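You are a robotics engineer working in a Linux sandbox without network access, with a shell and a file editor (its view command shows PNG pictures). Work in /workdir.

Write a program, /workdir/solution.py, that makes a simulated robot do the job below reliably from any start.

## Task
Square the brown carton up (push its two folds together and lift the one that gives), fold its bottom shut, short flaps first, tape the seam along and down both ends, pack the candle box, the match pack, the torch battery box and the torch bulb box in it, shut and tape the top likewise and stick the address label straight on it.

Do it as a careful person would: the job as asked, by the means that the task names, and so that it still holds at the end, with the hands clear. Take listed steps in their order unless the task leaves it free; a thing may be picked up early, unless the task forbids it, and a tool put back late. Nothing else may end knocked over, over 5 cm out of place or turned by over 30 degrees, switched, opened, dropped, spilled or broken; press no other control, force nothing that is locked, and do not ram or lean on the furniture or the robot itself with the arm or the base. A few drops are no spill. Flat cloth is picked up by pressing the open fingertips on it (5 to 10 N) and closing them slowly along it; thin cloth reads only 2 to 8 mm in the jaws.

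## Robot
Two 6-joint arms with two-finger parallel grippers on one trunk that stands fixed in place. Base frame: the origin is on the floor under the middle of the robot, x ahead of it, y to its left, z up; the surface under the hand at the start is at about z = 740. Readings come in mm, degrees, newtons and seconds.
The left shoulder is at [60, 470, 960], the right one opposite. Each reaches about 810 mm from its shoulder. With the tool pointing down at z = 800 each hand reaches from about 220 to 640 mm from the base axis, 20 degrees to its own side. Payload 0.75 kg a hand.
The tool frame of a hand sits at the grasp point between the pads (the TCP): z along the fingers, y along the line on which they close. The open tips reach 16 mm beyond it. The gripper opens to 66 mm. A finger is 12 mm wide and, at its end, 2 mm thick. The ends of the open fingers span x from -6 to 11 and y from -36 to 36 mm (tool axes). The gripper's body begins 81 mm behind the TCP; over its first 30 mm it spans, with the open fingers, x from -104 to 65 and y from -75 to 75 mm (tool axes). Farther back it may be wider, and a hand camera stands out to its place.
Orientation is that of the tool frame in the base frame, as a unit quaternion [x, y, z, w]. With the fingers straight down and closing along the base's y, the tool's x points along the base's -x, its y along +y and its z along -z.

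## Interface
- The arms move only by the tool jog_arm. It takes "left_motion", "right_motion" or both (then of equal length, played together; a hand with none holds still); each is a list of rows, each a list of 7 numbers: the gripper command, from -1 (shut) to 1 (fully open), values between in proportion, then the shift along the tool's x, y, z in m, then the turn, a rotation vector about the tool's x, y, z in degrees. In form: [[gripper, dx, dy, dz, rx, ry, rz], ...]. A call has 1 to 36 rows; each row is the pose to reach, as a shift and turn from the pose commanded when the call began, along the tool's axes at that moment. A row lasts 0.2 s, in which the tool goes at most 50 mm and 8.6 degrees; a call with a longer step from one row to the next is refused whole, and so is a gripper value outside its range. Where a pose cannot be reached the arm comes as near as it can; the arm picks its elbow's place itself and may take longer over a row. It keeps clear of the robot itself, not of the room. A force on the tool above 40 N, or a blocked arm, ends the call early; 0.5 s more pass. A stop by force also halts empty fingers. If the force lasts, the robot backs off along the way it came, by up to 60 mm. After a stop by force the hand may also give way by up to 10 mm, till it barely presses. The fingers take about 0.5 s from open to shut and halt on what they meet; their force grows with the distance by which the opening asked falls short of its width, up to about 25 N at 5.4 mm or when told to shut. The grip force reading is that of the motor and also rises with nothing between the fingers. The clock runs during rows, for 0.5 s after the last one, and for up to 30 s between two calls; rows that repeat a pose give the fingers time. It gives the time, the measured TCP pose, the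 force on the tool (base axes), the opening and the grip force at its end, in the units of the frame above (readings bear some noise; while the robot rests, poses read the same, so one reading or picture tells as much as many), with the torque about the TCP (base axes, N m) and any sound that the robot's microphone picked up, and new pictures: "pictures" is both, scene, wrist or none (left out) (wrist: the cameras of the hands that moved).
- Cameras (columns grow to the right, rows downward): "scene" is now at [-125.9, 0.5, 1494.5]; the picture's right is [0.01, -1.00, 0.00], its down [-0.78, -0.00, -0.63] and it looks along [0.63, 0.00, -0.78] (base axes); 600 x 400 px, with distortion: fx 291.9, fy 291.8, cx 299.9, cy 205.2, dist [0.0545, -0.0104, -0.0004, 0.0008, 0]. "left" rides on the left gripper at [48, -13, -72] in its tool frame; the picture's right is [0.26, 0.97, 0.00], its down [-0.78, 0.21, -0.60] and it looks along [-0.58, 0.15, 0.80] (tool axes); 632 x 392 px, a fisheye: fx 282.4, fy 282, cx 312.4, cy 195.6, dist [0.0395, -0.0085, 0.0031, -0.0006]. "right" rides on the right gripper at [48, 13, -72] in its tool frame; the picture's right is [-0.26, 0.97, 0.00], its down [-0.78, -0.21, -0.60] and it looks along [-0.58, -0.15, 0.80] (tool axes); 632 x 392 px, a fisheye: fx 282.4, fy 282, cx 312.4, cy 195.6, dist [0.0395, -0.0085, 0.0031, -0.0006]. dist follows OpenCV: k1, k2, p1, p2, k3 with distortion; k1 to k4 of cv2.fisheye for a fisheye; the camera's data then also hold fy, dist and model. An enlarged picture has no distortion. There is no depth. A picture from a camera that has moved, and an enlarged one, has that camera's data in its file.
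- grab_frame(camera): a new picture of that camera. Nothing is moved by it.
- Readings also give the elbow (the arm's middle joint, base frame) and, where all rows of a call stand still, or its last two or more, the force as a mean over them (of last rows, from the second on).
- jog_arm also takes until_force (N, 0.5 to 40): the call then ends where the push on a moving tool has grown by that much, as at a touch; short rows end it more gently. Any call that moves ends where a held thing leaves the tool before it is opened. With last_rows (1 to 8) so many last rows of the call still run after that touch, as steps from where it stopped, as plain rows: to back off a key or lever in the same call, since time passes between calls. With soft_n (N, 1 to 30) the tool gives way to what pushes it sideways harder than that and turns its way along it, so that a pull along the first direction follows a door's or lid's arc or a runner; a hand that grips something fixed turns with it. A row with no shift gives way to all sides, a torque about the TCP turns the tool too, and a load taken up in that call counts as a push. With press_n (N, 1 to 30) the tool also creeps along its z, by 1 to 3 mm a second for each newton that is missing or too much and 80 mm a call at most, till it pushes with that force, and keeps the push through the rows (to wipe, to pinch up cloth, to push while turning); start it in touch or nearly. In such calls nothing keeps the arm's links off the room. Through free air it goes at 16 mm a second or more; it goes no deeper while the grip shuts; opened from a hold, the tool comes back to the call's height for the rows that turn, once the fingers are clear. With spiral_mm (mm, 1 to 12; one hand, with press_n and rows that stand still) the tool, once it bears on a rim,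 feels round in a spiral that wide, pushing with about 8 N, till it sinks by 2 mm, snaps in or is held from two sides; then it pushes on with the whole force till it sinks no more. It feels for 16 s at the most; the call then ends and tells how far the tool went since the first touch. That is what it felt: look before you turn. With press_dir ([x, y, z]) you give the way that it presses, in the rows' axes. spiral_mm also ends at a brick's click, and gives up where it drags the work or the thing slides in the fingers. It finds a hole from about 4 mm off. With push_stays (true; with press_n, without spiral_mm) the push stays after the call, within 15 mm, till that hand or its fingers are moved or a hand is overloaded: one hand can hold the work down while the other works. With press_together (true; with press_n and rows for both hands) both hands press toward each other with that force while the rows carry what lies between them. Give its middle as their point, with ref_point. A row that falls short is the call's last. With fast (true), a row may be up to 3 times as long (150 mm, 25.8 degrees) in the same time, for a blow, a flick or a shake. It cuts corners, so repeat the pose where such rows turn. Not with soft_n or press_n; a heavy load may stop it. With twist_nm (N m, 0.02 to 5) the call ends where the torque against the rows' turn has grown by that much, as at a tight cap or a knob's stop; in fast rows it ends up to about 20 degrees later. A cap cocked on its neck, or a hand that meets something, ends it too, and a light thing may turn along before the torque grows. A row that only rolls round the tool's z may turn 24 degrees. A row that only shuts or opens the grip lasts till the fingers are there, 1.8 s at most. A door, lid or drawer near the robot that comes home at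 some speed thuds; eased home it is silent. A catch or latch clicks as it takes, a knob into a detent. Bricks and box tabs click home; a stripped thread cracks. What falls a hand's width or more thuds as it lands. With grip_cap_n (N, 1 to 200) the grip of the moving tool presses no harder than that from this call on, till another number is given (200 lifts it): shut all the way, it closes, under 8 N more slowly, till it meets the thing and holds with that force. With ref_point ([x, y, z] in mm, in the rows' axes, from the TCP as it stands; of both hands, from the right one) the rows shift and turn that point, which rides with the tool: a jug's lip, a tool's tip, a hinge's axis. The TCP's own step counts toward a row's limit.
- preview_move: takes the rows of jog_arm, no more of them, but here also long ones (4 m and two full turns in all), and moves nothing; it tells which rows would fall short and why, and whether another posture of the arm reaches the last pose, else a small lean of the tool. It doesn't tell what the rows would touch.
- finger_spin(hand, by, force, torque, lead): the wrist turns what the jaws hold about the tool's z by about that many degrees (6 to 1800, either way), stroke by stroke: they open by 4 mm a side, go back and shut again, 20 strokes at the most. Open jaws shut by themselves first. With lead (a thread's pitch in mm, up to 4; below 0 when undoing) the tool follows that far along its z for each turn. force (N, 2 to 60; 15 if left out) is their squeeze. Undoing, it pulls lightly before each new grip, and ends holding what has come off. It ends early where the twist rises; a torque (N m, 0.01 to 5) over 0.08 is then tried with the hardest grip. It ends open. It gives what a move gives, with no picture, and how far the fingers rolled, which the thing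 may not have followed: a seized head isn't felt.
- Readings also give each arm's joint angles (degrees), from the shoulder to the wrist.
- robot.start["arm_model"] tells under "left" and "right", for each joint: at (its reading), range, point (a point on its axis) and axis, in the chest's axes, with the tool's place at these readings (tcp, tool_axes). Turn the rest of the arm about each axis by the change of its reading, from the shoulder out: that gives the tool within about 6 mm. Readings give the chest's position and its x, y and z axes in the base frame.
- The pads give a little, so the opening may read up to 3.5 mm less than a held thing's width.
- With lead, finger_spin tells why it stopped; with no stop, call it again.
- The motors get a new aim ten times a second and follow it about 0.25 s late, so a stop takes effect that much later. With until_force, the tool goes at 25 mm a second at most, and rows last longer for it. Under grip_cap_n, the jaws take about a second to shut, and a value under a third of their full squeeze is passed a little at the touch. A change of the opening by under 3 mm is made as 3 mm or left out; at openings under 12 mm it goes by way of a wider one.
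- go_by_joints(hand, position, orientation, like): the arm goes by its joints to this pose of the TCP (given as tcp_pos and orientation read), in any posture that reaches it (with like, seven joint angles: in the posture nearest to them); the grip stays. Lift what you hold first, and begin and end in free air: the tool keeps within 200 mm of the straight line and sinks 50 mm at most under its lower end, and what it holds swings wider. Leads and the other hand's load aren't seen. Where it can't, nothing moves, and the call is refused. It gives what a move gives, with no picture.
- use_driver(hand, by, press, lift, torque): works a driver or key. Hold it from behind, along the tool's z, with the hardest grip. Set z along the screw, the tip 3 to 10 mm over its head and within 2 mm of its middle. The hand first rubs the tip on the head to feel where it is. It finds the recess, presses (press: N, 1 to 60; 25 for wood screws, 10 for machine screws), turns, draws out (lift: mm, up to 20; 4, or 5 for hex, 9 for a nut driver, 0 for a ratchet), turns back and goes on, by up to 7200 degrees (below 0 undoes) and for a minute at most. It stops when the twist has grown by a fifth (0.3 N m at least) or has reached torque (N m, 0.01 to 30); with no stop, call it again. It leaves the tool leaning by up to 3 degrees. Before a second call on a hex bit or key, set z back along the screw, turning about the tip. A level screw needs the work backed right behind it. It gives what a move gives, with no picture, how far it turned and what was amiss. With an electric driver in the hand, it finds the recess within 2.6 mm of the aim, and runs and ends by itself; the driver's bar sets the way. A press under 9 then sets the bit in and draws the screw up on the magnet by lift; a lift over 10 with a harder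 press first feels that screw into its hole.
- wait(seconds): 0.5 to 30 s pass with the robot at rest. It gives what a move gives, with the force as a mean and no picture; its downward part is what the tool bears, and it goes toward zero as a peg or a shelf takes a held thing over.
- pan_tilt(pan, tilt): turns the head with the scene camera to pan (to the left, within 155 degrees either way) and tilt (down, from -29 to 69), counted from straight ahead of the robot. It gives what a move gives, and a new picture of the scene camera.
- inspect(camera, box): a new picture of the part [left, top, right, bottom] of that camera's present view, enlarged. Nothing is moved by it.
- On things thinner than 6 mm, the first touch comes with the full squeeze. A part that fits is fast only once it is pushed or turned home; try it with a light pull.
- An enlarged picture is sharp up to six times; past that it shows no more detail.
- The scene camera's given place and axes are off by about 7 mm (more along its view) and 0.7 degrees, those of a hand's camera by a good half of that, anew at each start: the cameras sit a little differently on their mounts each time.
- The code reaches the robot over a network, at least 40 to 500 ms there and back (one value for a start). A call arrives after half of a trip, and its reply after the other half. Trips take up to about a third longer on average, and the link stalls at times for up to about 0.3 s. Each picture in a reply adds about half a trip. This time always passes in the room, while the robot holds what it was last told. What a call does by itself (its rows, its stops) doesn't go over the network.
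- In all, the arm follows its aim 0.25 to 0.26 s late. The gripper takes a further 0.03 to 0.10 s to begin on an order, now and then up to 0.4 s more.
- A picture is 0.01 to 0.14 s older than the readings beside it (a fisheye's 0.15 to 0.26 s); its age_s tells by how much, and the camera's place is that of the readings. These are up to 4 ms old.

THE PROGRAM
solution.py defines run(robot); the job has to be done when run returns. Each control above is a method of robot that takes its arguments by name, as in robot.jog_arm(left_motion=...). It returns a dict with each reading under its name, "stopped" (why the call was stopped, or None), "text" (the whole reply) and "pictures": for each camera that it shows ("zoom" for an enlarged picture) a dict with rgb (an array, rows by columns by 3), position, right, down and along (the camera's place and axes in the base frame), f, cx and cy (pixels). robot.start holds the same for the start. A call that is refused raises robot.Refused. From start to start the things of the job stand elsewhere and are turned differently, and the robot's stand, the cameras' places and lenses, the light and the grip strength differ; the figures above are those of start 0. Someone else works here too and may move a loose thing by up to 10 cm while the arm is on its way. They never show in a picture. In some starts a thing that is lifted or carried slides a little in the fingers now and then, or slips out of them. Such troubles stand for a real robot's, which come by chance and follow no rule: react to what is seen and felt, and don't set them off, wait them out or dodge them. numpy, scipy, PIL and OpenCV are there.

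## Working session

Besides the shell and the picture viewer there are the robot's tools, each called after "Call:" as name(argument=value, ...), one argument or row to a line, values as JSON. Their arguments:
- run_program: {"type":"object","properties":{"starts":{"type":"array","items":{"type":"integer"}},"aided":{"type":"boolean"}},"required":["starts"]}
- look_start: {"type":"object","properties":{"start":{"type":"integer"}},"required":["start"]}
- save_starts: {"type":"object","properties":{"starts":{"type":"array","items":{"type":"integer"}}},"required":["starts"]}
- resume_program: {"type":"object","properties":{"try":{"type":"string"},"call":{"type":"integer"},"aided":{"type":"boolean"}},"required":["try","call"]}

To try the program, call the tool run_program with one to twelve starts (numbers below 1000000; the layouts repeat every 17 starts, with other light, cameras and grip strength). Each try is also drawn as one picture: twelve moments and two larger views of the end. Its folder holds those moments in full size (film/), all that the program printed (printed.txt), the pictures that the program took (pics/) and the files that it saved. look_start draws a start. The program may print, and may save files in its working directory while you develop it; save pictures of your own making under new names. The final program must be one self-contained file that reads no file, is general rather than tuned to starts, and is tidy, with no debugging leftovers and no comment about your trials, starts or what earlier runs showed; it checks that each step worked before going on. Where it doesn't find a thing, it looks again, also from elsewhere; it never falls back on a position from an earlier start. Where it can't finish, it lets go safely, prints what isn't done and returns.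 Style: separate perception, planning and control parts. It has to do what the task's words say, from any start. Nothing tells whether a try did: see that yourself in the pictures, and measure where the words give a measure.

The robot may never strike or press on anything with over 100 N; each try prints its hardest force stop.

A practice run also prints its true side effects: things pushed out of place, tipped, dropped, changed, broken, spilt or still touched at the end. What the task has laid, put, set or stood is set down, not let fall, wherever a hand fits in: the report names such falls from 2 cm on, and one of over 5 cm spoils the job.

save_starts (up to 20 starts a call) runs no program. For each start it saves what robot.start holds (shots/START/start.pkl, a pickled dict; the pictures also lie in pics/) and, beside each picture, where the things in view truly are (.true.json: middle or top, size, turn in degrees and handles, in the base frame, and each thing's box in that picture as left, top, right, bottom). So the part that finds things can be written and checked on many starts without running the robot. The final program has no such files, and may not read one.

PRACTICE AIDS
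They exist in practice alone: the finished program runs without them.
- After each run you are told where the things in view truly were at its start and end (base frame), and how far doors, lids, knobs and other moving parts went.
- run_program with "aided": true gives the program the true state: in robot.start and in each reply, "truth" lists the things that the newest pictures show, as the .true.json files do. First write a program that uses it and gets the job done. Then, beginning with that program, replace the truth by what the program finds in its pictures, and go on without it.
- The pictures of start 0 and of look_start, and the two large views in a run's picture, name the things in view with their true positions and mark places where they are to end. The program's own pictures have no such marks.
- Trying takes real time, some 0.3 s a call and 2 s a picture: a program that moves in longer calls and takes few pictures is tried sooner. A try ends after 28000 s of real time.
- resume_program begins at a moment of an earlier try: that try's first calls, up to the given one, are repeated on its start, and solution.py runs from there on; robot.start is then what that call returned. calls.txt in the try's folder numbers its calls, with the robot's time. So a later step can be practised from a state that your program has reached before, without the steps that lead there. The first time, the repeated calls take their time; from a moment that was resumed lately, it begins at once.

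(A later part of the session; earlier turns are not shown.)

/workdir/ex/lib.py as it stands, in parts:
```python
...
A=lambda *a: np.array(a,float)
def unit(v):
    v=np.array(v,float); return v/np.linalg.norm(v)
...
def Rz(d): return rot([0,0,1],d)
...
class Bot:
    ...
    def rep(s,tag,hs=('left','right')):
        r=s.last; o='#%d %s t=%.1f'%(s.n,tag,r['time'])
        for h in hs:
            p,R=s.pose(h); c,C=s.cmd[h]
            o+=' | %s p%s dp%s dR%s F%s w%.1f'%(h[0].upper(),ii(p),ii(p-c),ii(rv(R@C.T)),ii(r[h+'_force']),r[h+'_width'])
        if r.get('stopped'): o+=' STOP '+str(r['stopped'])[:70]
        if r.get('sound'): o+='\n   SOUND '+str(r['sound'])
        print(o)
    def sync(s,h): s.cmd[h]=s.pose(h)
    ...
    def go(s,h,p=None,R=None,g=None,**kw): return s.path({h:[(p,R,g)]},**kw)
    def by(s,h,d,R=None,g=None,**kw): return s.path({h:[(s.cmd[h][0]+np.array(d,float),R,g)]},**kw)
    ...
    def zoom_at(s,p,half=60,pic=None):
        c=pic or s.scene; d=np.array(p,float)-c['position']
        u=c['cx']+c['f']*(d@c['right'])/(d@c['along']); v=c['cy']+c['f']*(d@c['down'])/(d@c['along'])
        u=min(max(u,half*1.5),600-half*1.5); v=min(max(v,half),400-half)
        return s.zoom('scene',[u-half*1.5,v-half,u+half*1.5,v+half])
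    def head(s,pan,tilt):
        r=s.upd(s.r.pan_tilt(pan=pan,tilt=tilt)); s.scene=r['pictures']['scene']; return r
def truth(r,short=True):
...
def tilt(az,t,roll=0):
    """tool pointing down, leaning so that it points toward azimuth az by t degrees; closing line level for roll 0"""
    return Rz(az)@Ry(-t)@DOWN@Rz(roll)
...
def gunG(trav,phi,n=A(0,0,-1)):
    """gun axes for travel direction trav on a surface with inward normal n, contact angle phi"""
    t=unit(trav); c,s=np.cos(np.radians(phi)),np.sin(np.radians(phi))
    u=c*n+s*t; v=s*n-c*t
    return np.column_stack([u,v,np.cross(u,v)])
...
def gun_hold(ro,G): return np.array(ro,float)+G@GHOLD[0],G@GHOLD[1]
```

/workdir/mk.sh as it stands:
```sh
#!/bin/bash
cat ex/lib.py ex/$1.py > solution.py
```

View /workdir/m.png

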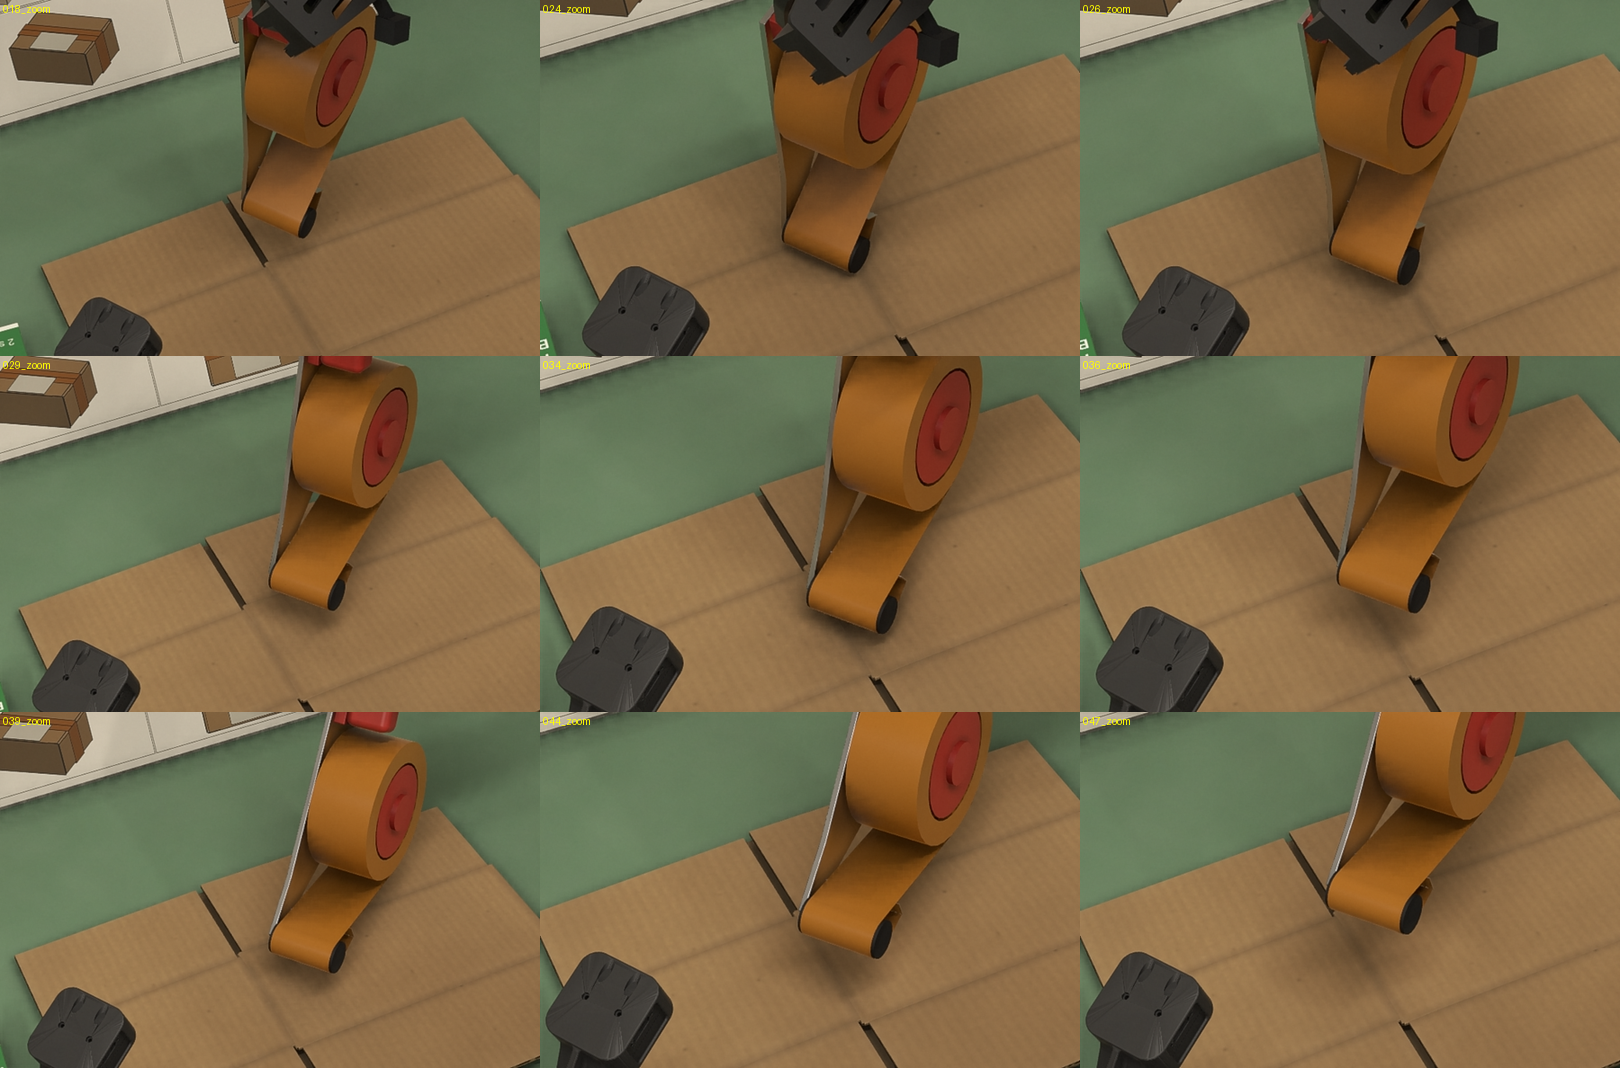

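```bash
cd /workdir; cat >> ex/lib.py <<'E'
def pdir(b,h,d): return [float(x) for x in b.cmd[h][1].T@unit(d)]
E
cat > ex/e3.py <<'E'
def run(robot):
    global GHOLD
    b=Bot(robot); b.g['right']=-1
    b.cmd['right']=gun_hold(A(500,-480,850),gunG(Rz(125)[:,0],-10))
    b.head(-25,45)
    GHOLD=(A(-180,32,-3),tilt(0,47,180))
    t=Rz(172)[:,0]
    for al,ro,f in ((-5,A(462,-235,0),6),(28,A(455,-235,0),8)):
        G=gunG(t,al)
        b.go('right',*gun_hold(ro+Z*830,G),v=15,w=4,hold=2)
        b.go('right',*gun_hold(ro+Z*785,G),v=15,w=4,hold=2); b.rep('hang',['right']); T=truth(b.zoom_at(ro+Z*800,40))
        r=b.by('right',Z*0,hold=12,press_n=f,press_dir=pdir(b,'right',-Z)); b.rep('press',['right']); print(r['text'].split('\n')[0][:300],r['text'].split('\n')[-1][:300]); b.sync('right')
        truth(b.zoom_at(ro+t*30+Z*780,34))
        b.by('right',t*40,v=4,hold=2,press_n=f,press_dir=pdir(b,'right',-Z)); b.rep('pull',['right']); truth(b.zoom_at(ro+t*30+Z*780,34)); b.sync('right')
        b.by('right',Z*45+t*10,v=5); b.rep('up',['right']); truth(b.zoom_at(ro+t*30+Z*780,34))
E
./mk.sh e3
```

```text
(no output)
```

Call:
resume_program(
  try="011_start0",
  call=9,
  aided=true,
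)

```text
start 0: the program ran to its end; ended at 54 s after 19 calls; force stops 0; side effects: gp gun is still touched; picture: runs/013_start0/film.png
truly, at the start (base frame, mm): brown carton middle [440.0, -270.0, 742.0], turned -90.0 degrees; candle box middle [425.0, 94.0, 758.0], turned 14.0 degrees; brown carton inside top [395.0, -270.0, 823.0], turned -90.0 degrees; match pack middle [310.0, 14.0, 755.0], turned 174.0 degrees; torch battery box middle [329.0, 131.0, 755.0], turned 153.0 degrees; torch bulb box middle [465.0, -98.0, 757.0], turned 85.0 degrees; address label middle [535.0, 50.0, 815.0], turned -90.0 degrees; brown carton back bottom flap middle [349.0, -430.0, 751.0], turned to 0.0 degrees (shut 90.0, open 0.0); brown carton back wall middle [440.0, -430.0, 751.0], turned to 178.0 degrees (shut 90.0, open 0.0); brown carton back top flap middle [531.0, -430.0, 751.0], turned to 0.0 degrees (shut 90.0, open 0.0); brown carton front bottom flap middle [349.0, -270.0, 742.0], turned to 0.0 degrees (shut 90.0, open 0.0); brown carton left bottom flap middle [353.0, -235.0, 748.0], turned to 0.0 degrees (shut 90.0, open 0.0); brown carton left wall middle [440.0, -235.0, 748.0], turned to 2.0 degrees (shut 90.0, open 0.0); label feeder middle [561.0, 50.0, 777.0], turned -90.0 degrees; brown carton front top flap middle [531.0, -270.0, 742.0], turned to 0.0 degrees (shut 90.0, open 0.0); brown carton left top flap middle [527.0, -235.0, 748.0], turned to 0.0 degrees (shut 90.0, open 0.0)
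truly, at the end (base frame, mm): brown carton middle [440.0, -270.0, 742.0], turned -90.0 degrees; candle box middle [425.0, 94.0, 758.0], turned 14.0 degrees; brown carton inside top [395.0, -270.0, 823.0], turned -90.0 degrees; match pack middle [310.0, 14.0, 755.0], turned 174.0 degrees; torch battery box middle [329.0, 131.0, 755.0], turned 153.0 degrees; torch bulb box middle [465.0, -98.0, 757.0], turned 85.0 degrees; address label middle [535.0, 50.0, 815.0], turned -90.0 degrees; red tape gun middle [498.0, -247.0, 858.0], turned 168.0 degrees; brown carton left top flap middle [527.0, -235.0, 748.0], turned to 0.0 degrees (shut 90.0, open 0.0); brown carton front top flap middle [531.0, -270.0, 742.0], turned to 0.0 degrees (shut 90.0, open 0.0); brown carton left wall middle [440.0, -235.0, 748.0], turned to 2.0 degrees (shut 90.0, open 0.0); brown carton left bottom flap middle [353.0, -235.0, 748.0], turned to 0.3 degrees (shut 90.0, open 0.0); brown carton front bottom flap middle [349.0, -270.0, 742.0], turned to 0.0 degrees (shut 90.0, open 0.0); brown carton back top flap middle [531.0, -430.0, 751.0], turned to 0.0 degrees (shut 90.0, open 0.0); brown carton back wall middle [440.0, -430.0, 751.0], turned to 178.0 degrees (shut 90.0, open 0.0); brown carton back bottom flap middle [349.0, -430.0, 751.0], turned to 0.0 degrees (shut 90.0, open 0.0)
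truly, parts that move: brown carton back bottom flap turns from 90 (shut) to 0 (open) degrees: 0 at the start, 0 to 0 on the way, 0 at the end; brown carton back wall turns from 90 (shut) to 0 (open) degrees: 178 at the start, 178 to 178 on the way, 178 at the end; brown carton back top flap turns from 90 (shut) to 0 (open) degrees: 0 at the start, 0 to 0 on the way, 0 at the end; brown carton front bottom flap turns from 90 (shut) to 0 (open) degrees: 0 at the start, 0 to 0 on the way, 0 at the end; brown carton left bottom flap turns from 90 (shut) to 0 (open) degrees: 0 at the start, 0 to 0.3 on the way, 0.3 at the end; brown carton left wall turns from 90 (shut) to 0 (open) degrees: 2 at the start, 2 to 2 on the way, 2 at the end; brown carton front top flap turns from 90 (shut) to 0 (open) degrees: 0 at the start, 0 to 0 on the way, 0 at the end; brown carton left top flap turns from 90 (shut) to 0 (open) degrees: 0 at the start, 0 to 0 on the way, 0 at the end
#3 hang t=28.2 | R p(475,-236,961) dp(-3,-1,-6) dR(-1,1,0) F(1,-2,3) w21.9
   TRUTH carton [440, -270, 742] y-90 t0; bw=178; lw=2; gun [494, -246, 908] y16 t92
#5 press t=31.8 | R p(477,-235,961) dp(-2,-1,-6) dR(0,1,0) F(3,0,5) w21.9
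time: 31.8 head pan, tilt: [-24.9, 44.9]
   TRUTH carton [440, -270, 742] y-90 t0; bw=178; lw=2; gun [495, -245, 908] y14 t92
#7 pull t=35.2 | R p(440,-230,961) dp(3,-1,0) dR(0,0,0) F(8,2,5) w21.9
   TRUTH carton [440, -270, 742] y-90 t0; bw=178; lw=2; gun [459, -241, 908] y12 t92
#9 up t=38.2 | R p(426,-231,986) dp(-5,-2,-20) dR(-1,2,0) F(2,0,-10) w21.9
   TRUTH carton [440, -270, 742] y-90 t0; bw=178; lw=2; gun [443, -242, 933] y-5 t90
#12 hang t=43.2 | R p(563,-247,923) dp(-4,1,-6) dR(-1,0,1) F(2,0,0) w21.9
   TRUTH carton [440, -270, 742] y-90 t0; bw=178; lw=2; gun [552, -251, 865] y170 t90
#14 press t=46.8 | R p(564,-245,912) dp(-3,3,-16) dR(-1,2,-1) F(2,0,5) w22.3
time: 46.8 head pan, tilt: [-24.9, 44.9]
   TRUTH carton [440, -270, 742] y-90 t0; bw=178; lw=2; gun [549, -249, 855] y170 t89
#16 pull t=50.4 | R p(527,-241,894) dp(3,-2,-18) dR(0,3,-3) F(13,1,7) w23.7
   TRUTH carton [440, -270, 742] y-90 t0; bw=178; lbf=0; lw=2; gun [505, -245, 839] y168 t87
#18 up t=53.4 | R p(512,-243,917) dp(-4,-3,-22) dR(0,-3,4) F(14,3,-8) w22.1
   TRUTH carton [440, -270, 742] y-90 t0; bw=178; lbf=0; lw=2; gun [498, -247, 858] y168 t91
```

```bash
cd /workdir; python3 mont.py last 4 0.75 zoom
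```

```text
runs/013_start0 (1800, 594) 8
```

View /workdir/m.png

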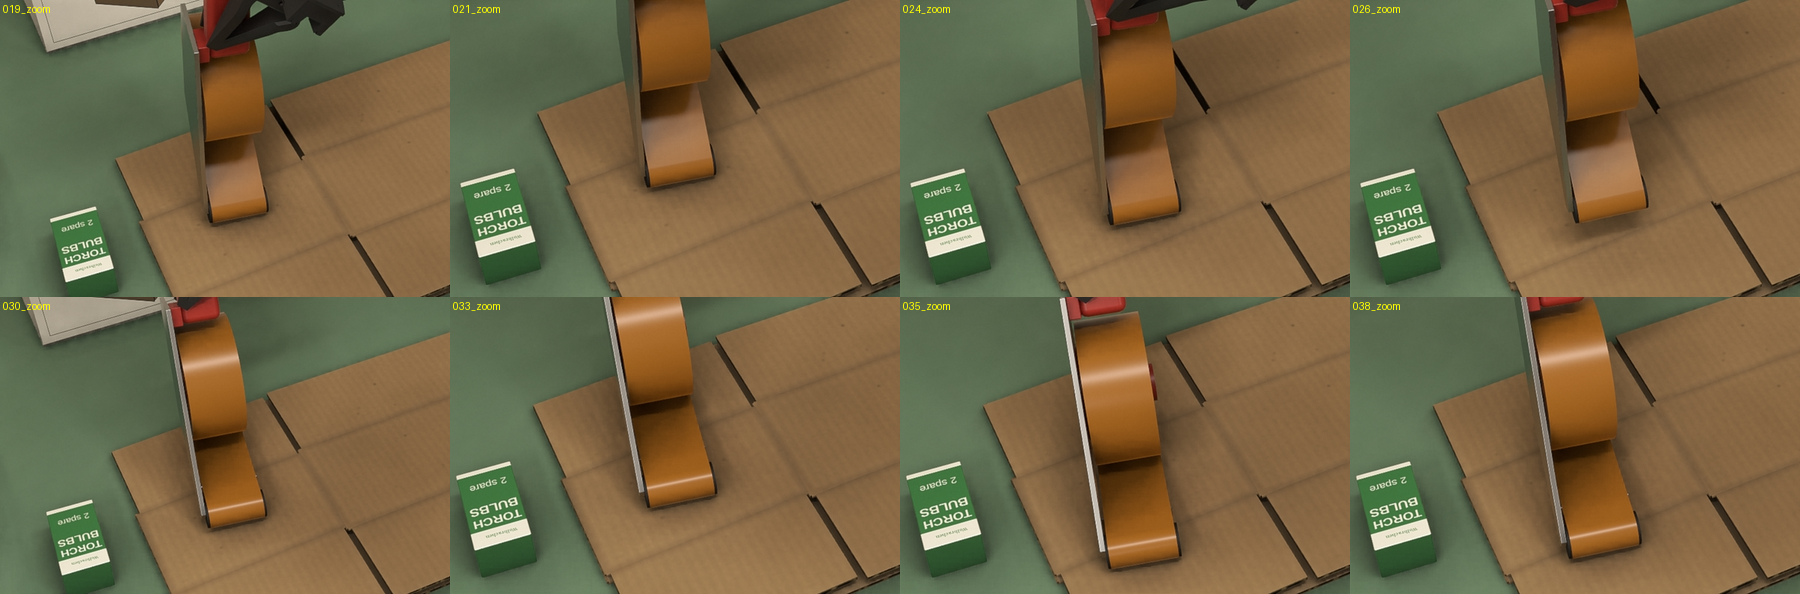

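```bash
cd /workdir; echo ------; cat ex/lib.py; ls runs ex
```

```text
------
import numpy as np, pickle, json
from scipy.spatial.transform import Rotation as Rot, Slerp
np.set_printoptions(precision=1,suppress=True,linewidth=200)
A=lambda *a: np.array(a,float)
def unit(v):
    v=np.array(v,float); return v/np.linalg.norm(v)
def rot(ax,deg): return Rot.from_rotvec(unit(ax)*np.radians(deg)).as_matrix()
def Rz(d): return rot([0,0,1],d)
def Ry(d): return rot([0,1,0],d)
def Rx(d): return rot([1,0,0],d)
DOWN=np.diag([-1.,1,-1])
def frame(z,y):
    z=unit(z); y=np.array(y,float); y=unit(y-z*(y@z)); return np.column_stack([np.cross(y,z),y,z])
def ang(R): return np.degrees(np.linalg.norm(Rot.from_matrix(R).as_rotvec()))
def rv(R): return Rot.from_matrix(R).as_rotvec(degrees=True)
def ii(v): return '('+','.join('%d'%round(x) for x in v)+')'
class Bot:
    def __init__(s,robot):
        s.r=robot; s.last=robot.start; s.cmd={}; s.g={}; s.n=0
        for h in ('left','right'):
            s.cmd[h]=s.pose(h); w=s.last[h+'_width']; s.g[h]=1. if w>63 else -1.
    def pose(s,h):
        return np.array(s.last[h+'_tcp_pos'],float),Rot.from_quat(s.last[h+'_orientation']).as_matrix()
    def upd(s,r):
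        s.n+=1
        if 'left_tcp_pos' in r or 'right_tcp_pos' in r: s.last={**s.last,**r}
        return r
    def rep(s,tag,hs=('left','right')):
        r=s.last; o='#%d %s t=%.1f'%(s.n,tag,r['time'])
        for h in hs:
            p,R=s.pose(h); c,C=s.cmd[h]
            o+=' | %s p%s dp%s dR%s F%s w%.1f'%(h[0].upper(),ii(p),ii(p-c),ii(rv(R@C.T)),ii(r[h+'_force']),r[h+'_width'])
        if r.get('stopped'): o+=' STOP '+str(r['stopped'])[:70]
        if r.get('sound'): o+='\n   SOUND '+str(r['sound'])
        print(o)
    def sync(s,h): s.cmd[h]=s.pose(h)
    def goj(s,h,p,R,like=None):
        kw={'like':like} if like is not None else {}
        r=s.upd(s.r.go_by_joints(hand=h,position=[float(x) for x in p],orientation=[float(x) for x in Rot.from_matrix(R).as_quat()],**kw))
        s.cmd[h]=(np.array(p,float),R); return r
    def path(s,paths,v=30,w=7,hold=0,**kw):
        """paths: hand -> list of (p,R,g) (None keeps); all hands the same count"""
        hs=list(paths); rows={h:[] for h in hs}; cur={h:(*s.cmd[h],s.g[h]) for h in hs}
        for k in range(len(paths[hs[0]])):
            nx={}; n=1
            for h in hs:
                wp=tuple(paths[h][k])+(None,)*3
                nx[h]=tuple(c if x is None else x for c,x in zip(cur[h],wp))
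                n=max(n,int(np.ceil(np.linalg.norm(nx[h][0]-cur[h][0])/v-1e-6)),int(np.ceil(ang(cur[h][1].T@nx[h][1])/w-1e-6)))
            for h in hs:
                d=rv(cur[h][1].T@nx[h][1])
                for i in range(1,n+1):
                    rows[h].append((cur[h][0]+(np.array(nx[h][0])-cur[h][0])*i/n,cur[h][1]@Rot.from_rotvec(d*i/n,degrees=True).as_matrix(),nx[h][2]))
                cur[h]=(np.array(nx[h][0],float),nx[h][1],nx[h][2])
        for h in hs: rows[h]+=[rows[h][-1]]*hold
        for h in hs:
            m=[margin(h,p,R) for p,R,g in rows[h]]
            if min(m)<0: print('WARN margin',h,round(min(m)),int(np.argmin(m)),len(m),ik(h,*rows[h][int(np.argmin(m))][:2]))
        N=len(rows[hs[0]]); pics=kw.pop('pictures','none')
        for a in range(0,N,36):
            arg={}; start=dict(s.cmd)
            for h in hs:
                p0,R0=s.cmd[h]
                arg[h+'_motion']=[[float(g)]+[float(x) for x in R0.T@(p-p0)/1000]+[float(x) for x in rv(R0.T@R)] for p,R,g in rows[h][a:a+36]]
            r=s.upd(s.r.jog_arm(**arg,pictures=pics if a+36>=N else 'none',**kw))
            for h in hs:
                p,R,g=rows[h][a:a+36][-1]; s.cmd[h]=(p,R); s.g[h]=g
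            if 'short' in r['text']: print('SHORT',[l for l in r['text'].split('\n') if 'short' in l])
            if r['stopped'] or 'short' in r['text']:
                for h in hs:
                    if 'on the row' in str(r['stopped']):
                        P=np.array([start[h][0]]+[x[0] for x in rows[h][a:a+36]]); k=min(int(r['stopped'].split('row ')[1].split()[0].strip(':')),len(P)-1)
                        m=s.pose(h)[0]; d=P[k]-P[k-1]; t=(m-P[k-1])@d/max(d@d,1e-9)
                        s.cmd[h]=(P[k-1]+d*t,rows[h][a+k-1][1])
                    else: s.sync(h)
                break
        return r
    def go(s,h,p=None,R=None,g=None,**kw): return s.path({h:[(p,R,g)]},**kw)
    def by(s,h,d,R=None,g=None,**kw): return s.path({h:[(s.cmd[h][0]+np.array(d,float),R,g)]},**kw)
    def grip(s,h,g,**kw): return s.path({h:[(None,None,g)]},**kw)
    def grab(s,c): return s.upd(s.r.grab_frame(camera=c))
    def zoom(s,c,box): return s.upd(s.r.inspect(camera=c,box=[int(x) for x in box]))
    def zoom_at(s,p,half=60,pic=None):
        c=pic or s.scene; d=np.array(p,float)-c['position']
        u=c['cx']+c['f']*(d@c['right'])/(d@c['along']); v=c['cy']+c['f']*(d@c['down'])/(d@c['along'])
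        u=min(max(u,half*1.5),600-half*1.5); v=min(max(v,half),400-half)
        return s.zoom('scene',[u-half*1.5,v-half,u+half*1.5,v+half])
    def head(s,pan,tilt):
        r=s.upd(s.r.pan_tilt(pan=pan,tilt=tilt)); s.scene=r['pictures']['scene']; return r
def truth(r,short=True):
    T={t['name']:t for t in (r.get('truth') or [])}
    o=[]
    for n in sorted(T):
        t=T[n]
        if 'moves' in t:
            w=n.replace('brown carton ','').split()
            if t['now']!=0: o.append('%s=%d'%(''.join(x[0] for x in w),t['now']))
        elif not short or n=='brown carton' or 'gun' in n: o.append('%s %s y%d t%s'%(n.split()[-1],[int(x) for x in t.get('centre',t.get('top'))],t.get('yaw'),t.get('tilt')))
    print('   TRUTH','; '.join(o)); return T
CAM={'left':(A(48,-13,-72),A(.26,.97,0),A(-.58,.15,.8)),'right':(A(48,13,-72),A(-.26,.97,0),A(-.58,-.15,.8))}
def cam_pose(h,at,look,right):
    """tool pose that puts the hand camera at `at` looking along `look`"""
    o,r,a=CAM[h]; a=unit(a); r=unit(r-a*(r@a)); M=np.column_stack([r,np.cross(a,r),a])
    a2=unit(look); r2=np.array(right,float); r2=unit(r2-a2*(r2@a2)); R=np.column_stack([r2,np.cross(a2,r2),a2])@M.T
    return np.array(at,float)-R@o,R
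SH={'left':A(60,470,960),'right':A(60,-470,960)}
LO=A(-175,-104,2,-175,-105,-175); HI=A(175,70,178,175,126,175)
def ik(h,p,R,flip=False):
    U=np.hypot(59.5,300); F=300.; a0=np.arctan2(59.5,300)
    d=np.array(p)-199.7*R[:,2]-SH[h]; q1=np.arctan2(d[1],d[0]); r=np.hypot(d[0],d[1])
    c=(r*r+d[2]**2-U*U-F*F)/(2*U*F)
    if abs(c)>1: return None
    de=np.arccos(c); q2=np.arctan2(r,d[2])-np.arctan2(F*np.sin(de),U+F*np.cos(de))-a0; q4=de+a0
    W=(Rz(np.degrees(q1))@Ry(np.degrees(q2+q4))).T@R
    q6=np.arccos(np.clip(W[2,2],-1,1)); q5=np.arctan2(W[1,2],W[0,2]); q7=np.arctan2(W[2,1],-W[2,0])
    q=np.degrees([q1,q2,q4,q5,q6,q7])
    if flip: q[3]+=180; q[4]*=-1; q[5]+=180
    q=(q+180)%360-180
    if h=='left': q[[0,3,5]]*=-1
    return q
def margin(h,p,R):
    q=ik(h,p,R)
    return -99 if q is None else min((q-LO).min(),(HI-q).min(),q[2]-22)
def tilt(az,t,roll=0):
    """tool pointing down, leaning so that it points toward azimuth az by t degrees; closing line level for roll 0"""
    return Rz(az)@Ry(-t)@DOWN@Rz(roll)
def tip(p,R,o=(2.5,0,16)): return np.array(p,float)-R@np.array(o,float)
Z=A(0,0,1)
def gunG(trav,phi,n=A(0,0,-1)):
    """gun axes for travel direction trav on a surface with inward normal n, contact angle phi"""
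    t=unit(trav); c,s=np.cos(np.radians(phi)),np.sin(np.radians(phi))
    u=c*n+s*t; v=s*n-c*t
    return np.column_stack([u,v,np.cross(u,v)])
GT=36.; GREL=(A(-179,32,-3),tilt(0,GT))
def gun2tool(ro,G): return np.array(ro,float)+G@GREL[0],G@GREL[1]
def pick_gun(b,c,yaw):
    G=Rz(yaw); ro=np.array(c,float)+G@A(141.5,-50.5,0); p,R=gun2tool(ro,G)
    b.path({'right':[(p+Z*150,R,0.5),(p+Z*40,R,0.5)]},hold=2)
    e=b.pose('right')[0]-b.cmd['right'][0]
    b.go('right',p-e,R,v=10,hold=2); b.rep('at',['right'])
    b.grip('right',-1); b.rep('grip',['right'])
    b.by('right',Z*120,v=10,hold=3); b.rep('lift',['right'])
GREL=(A(-180,32,-3),tilt(0,28,180))
GHOLD=(A(-180,32,-3),tilt(0,53,180))
def gun_hold(ro,G): return np.array(ro,float)+G@GHOLD[0],G@GHOLD[1]
def pdir(b,h,d): return [float(x) for x in b.cmd[h][1].T@unit(d)]
ex:
e1.py
e2.py
e3.py
lib.py

runs:
002_start0
003_start0
004_start0
005_start10
006_start10
007_start10
008_start0
009_start0
010_start0
011_start0
012_start0
013_start0
```

```bash
cd /workdir; cat ex/e2.py; echo -------; cat ex/e3.py; cat mk.sh; cat mont.py; cat shots/0/pics/*scene.true.json 2>/dev/null | head -150; ls shots/0 shots/0/pics
```

```text
def run(robot):
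    b=Bot(robot)
    b.head(-15,50)
    c=A(394,-195,740); yaw=-96; e1=Rz(yaw)[:,0]; Z=A(0,0,1)
    RL=tilt(yaw,31); RR=tilt(yaw+180,30)
    pl=tip(c-e1*122+Z*4,RL); pr=tip(c+e1*290+Z*3,RR)
    b.path({'left':[(pl+Z*150,RL,1),(pl+Z*12,RL,1)],'right':[(pr+Z*150,RR,1),(pr+Z*12,RR,1)]},hold=2); b.rep('above')
    for k in range(4):
        b.path({h:[(b.cmd[h][0]-Z*6,None,None)] for h in ('left','right')},v=3); b.rep('down')
    b.by('right',-e1*25+Z*6,v=4); b.rep('push')
    for k in range(2):
        b.by('right',-e1*7,v=4); b.rep('push')
    truth(b.zoom_at(c+e1*80,70))
    p0=b.cmd['right'][0]
    for ths in ((4,8,),(14,20),(30,40,50),(60,75,90),(100,110)):
        b.path({'right':[(p0-e1*(160*(1-np.cos(np.radians(t))))+Z*(160*np.sin(np.radians(t))),None,None) for t in ths]},v=6); b.rep('arc %d'%ths[-1]); truth(b.zoom_at(c+e1*80+Z*50,70))
    b.by('right',e1*120+Z*10,v=10); b.rep('off'); truth(b.zoom_at(c+e1*80+Z*50,70))
-------
def run(robot):
    global GHOLD
    b=Bot(robot); b.g['right']=-1
    b.cmd['right']=gun_hold(A(500,-480,850),gunG(Rz(125)[:,0],-10))
    b.head(-25,45)
    GHOLD=(A(-180,32,-3),tilt(0,47,180))
    t=Rz(172)[:,0]
    for al,ro,f in ((-5,A(462,-235,0),6),(28,A(455,-235,0),8)):
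        G=gunG(t,al)
        b.go('right',*gun_hold(ro+Z*830,G),v=15,w=4,hold=2)
        b.go('right',*gun_hold(ro+Z*785,G),v=15,w=4,hold=2); b.rep('hang',['right']); T=truth(b.zoom_at(ro+Z*800,40))
        r=b.by('right',Z*0,hold=12,press_n=f,press_dir=pdir(b,'right',-Z)); b.rep('press',['right']); print(r['text'].split('\n')[0][:300],r['text'].split('\n')[-1][:300]); b.sync('right')
        truth(b.zoom_at(ro+t*30+Z*780,34))
        b.by('right',t*40,v=4,hold=2,press_n=f,press_dir=pdir(b,'right',-Z)); b.rep('pull',['right']); truth(b.zoom_at(ro+t*30+Z*780,34)); b.sync('right')
        b.by('right',Z*45+t*10,v=5); b.rep('up',['right']); truth(b.zoom_at(ro+t*30+Z*780,34))
#!/bin/bash
cat ex/lib.py ex/$1.py > solution.py
import sys,glob,os
from PIL import Image, ImageDraw
# usage: mont.py run cols scale ids...   (ids: numbers, or 'all', 'zoom', 'film')
run=sorted(glob.glob('runs/%s*'%sys.argv[1]))[-1] if sys.argv[1]!='last' else sorted(glob.glob('runs/*'),key=lambda s:int(os.path.basename(s).split('_')[0]))[-1]
cols=int(sys.argv[2]); sc=float(sys.argv[3]); fs=[]
for a in sys.argv[4:]:
    if a=='all': fs+=[f for f in sorted(glob.glob(run+'/pics/*.png')) if '/000_' not in f]
    elif a=='film': fs+=sorted(glob.glob(run+'/film/*.png'))
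    elif a.isdigit(): fs+=sorted(glob.glob(run+'/pics/%03d_*.png'%int(a)))
    elif a.startswith('own:'): fs+=sorted(glob.glob(run+'/'+a[4:]))
    else: fs+=[f for f in sorted(glob.glob(run+'/pics/*%s*.png'%a)) if '/000_' not in f]
ims=[Image.open(f).convert('RGB') for f in fs]
ims=[i.resize((int(i.width*sc),int(i.height*sc)),Image.LANCZOS) for i in ims]
w=max(i.width for i in ims); rows=[ims[k:k+cols] for k in range(0,len(ims),cols)]
W=Image.new('RGB',(w*min(cols,len(ims)),sum(max(i.height for i in r) for r in rows))); y=0;k=0
for r in rows:
    for c,i in enumerate(r):
        ImageDraw.Draw(i).text((3,3),os.path.basename(fs[k])[:-4],fill=(255,255,0)); W.paste(i,(c*w,y)); k+=1
    y+=max(i.height for i in r)
W.save('m.png'); print(run,W.size,len(ims))
{"time_s": 0.0, "things": [{"name": "brown carton", "centre": [440.0, -270.0, 742.0], "size": [230.0, 101.0, 4.0], "yaw": -90.0, "tilt": 0, "foot_top_z": [740.0, 743.0]}, {"name": "candle box", "centre": [425.0, 94.0, 758.0], "size": [50.0, 115.0, 36.0], "yaw": 14.0, "tilt": 0, "foot_top_z": [740.0, 776.0], "box": [253, 209, 293, 235]}, {"name": "brown carton inside", "top": [395.0, -270.0, 823.0], "size": [218.0, 148.0], "yaw": -90.0}, {"name": "match pack", "centre": [310.0, 14.0, 755.0], "size": [52.0, 74.0, 30.0], "yaw": 174.0, "tilt": 0, "foot_top_z": [740.0, 770.0], "box": [284, 243, 312, 267]}, {"name": "torch battery box", "centre": [329.0, 131.0, 755.0], "size": [54.0, 60.0, 31.0], "yaw": 153.0, "tilt": 0, "foot_top_z": [740.0, 771.0], "box": [244, 236, 272, 263]}, {"name": "torch bulb box", "centre": [465.0, -98.0, 757.0], "size": [40.0, 70.0, 34.0], "yaw": 85.0, "tilt": 0, "foot_top_z": [740.0, 774.0], "box": [327, 200, 340, 225]}, {"name": "address label", "centre": [535.0, 50.0, 815.0], "size": [76.0, 114.0,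 0.0], "yaw": -90.0, "tilt": 0, "foot_top_z": [814.0, 816.0], "box": [275, 172, 299, 198]}, {"name": "brown carton back bottom flap", "centre": [349.0, -430.0, 751.0], "handles": [[316.0, -467.0, 751.0]], "moves": "turns", "axis": [0.0, -1.0, 0.0], "pivot": [389.0, -430.0, 751.0], "now": 0.0, "shut_open": [90.0, 0.0], "box": [407, 233, 495, 257]}, {"name": "brown carton back wall", "centre": [440.0, -430.0, 751.0], "moves": "turns", "axis": [-1.0, 0.0, 0.0], "pivot": [440.0, -545.0, 749.0], "now": 178.0, "shut_open": [90.0, 0.0], "box": [398, 207, 485, 234]}, {"name": "brown carton back top flap", "centre": [531.0, -430.0, 751.0], "handles": [[564.0, -430.0, 751.0]], "moves": "turns", "axis": [0.0, 1.0, 0.0], "pivot": [491.0, -430.0, 751.0], "now": 0.0, "shut_open": [90.0, 0.0], "box": [395, 189, 470, 207]}, {"name": "brown carton front bottom flap", "centre": [349.0, -270.0, 742.0], "handles": [[316.0, -233.0, 742.0]], "moves": "turns", "axis": [0.0, 1.0, 0.0], "pivot": [389.0, -270.0, 742.0], "now": 0.0, "shut_open": [90.0, 0.0], "box": [354, 234, 436, 258]}, {"name": "brown carton left bottom flap", "centre": [353.0, -235.0, 748.0], "handles": [[320.0, -261.0, 749.0]], "moves": "turns", "axis": [0.0, -1.0, 0.03], "pivot": [393.0, -235.0, 748.0], "now": 0.0, "shut_open": [90.0, 0.0], "box": [354, 231, 412, 256]}, {"name": "brown carton left wall", "centre": [440.0, -235.0, 748.0], "moves": "turns", "axis": [-1.0, 0.0, 0.0], "pivot": [440.0, -315.0, 749.0], "now": 2.0, "shut_open": [90.0, 0.0], "box": [349, 208, 406, 234]}, {"name": "label feeder", "centre": [561.0, 50.0, 777.0], "size": [120.0, 118.0, 75.0], "yaw": -90.0, "tilt": 0, "foot_top_z": [740.0, 815.0], "box": [268, 166, 306, 204]}, {"name": "brown carton front top flap", "centre": [531.0, -270.0, 742.0], "handles":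 [[564.0, -270.0, 742.0]], "moves": "turns", "axis": [0.0, -1.0, 0.0], "pivot": [491.0, -270.0, 742.0], "now": 0.0, "shut_open": [90.0, 0.0], "box": [348, 191, 399, 207]}, {"name": "brown carton left top flap", "centre": [527.0, -235.0, 748.0], "handles": [[560.0, -235.0, 748.0]], "moves": "turns", "axis": [0.0, 1.0, -0.03], "pivot": [487.0, -235.0, 748.0], "now": 0.0, "shut_open": [90.0, 0.0], "box": [348, 190, 398, 209]}]}shots/0:
pics
start.pkl

shots/0/pics:
000_left.json
000_left.png
000_left.true.json
000_right.json
000_right.png
000_right.true.json
000_scene.json
000_scene.png
000_scene.true.json
```

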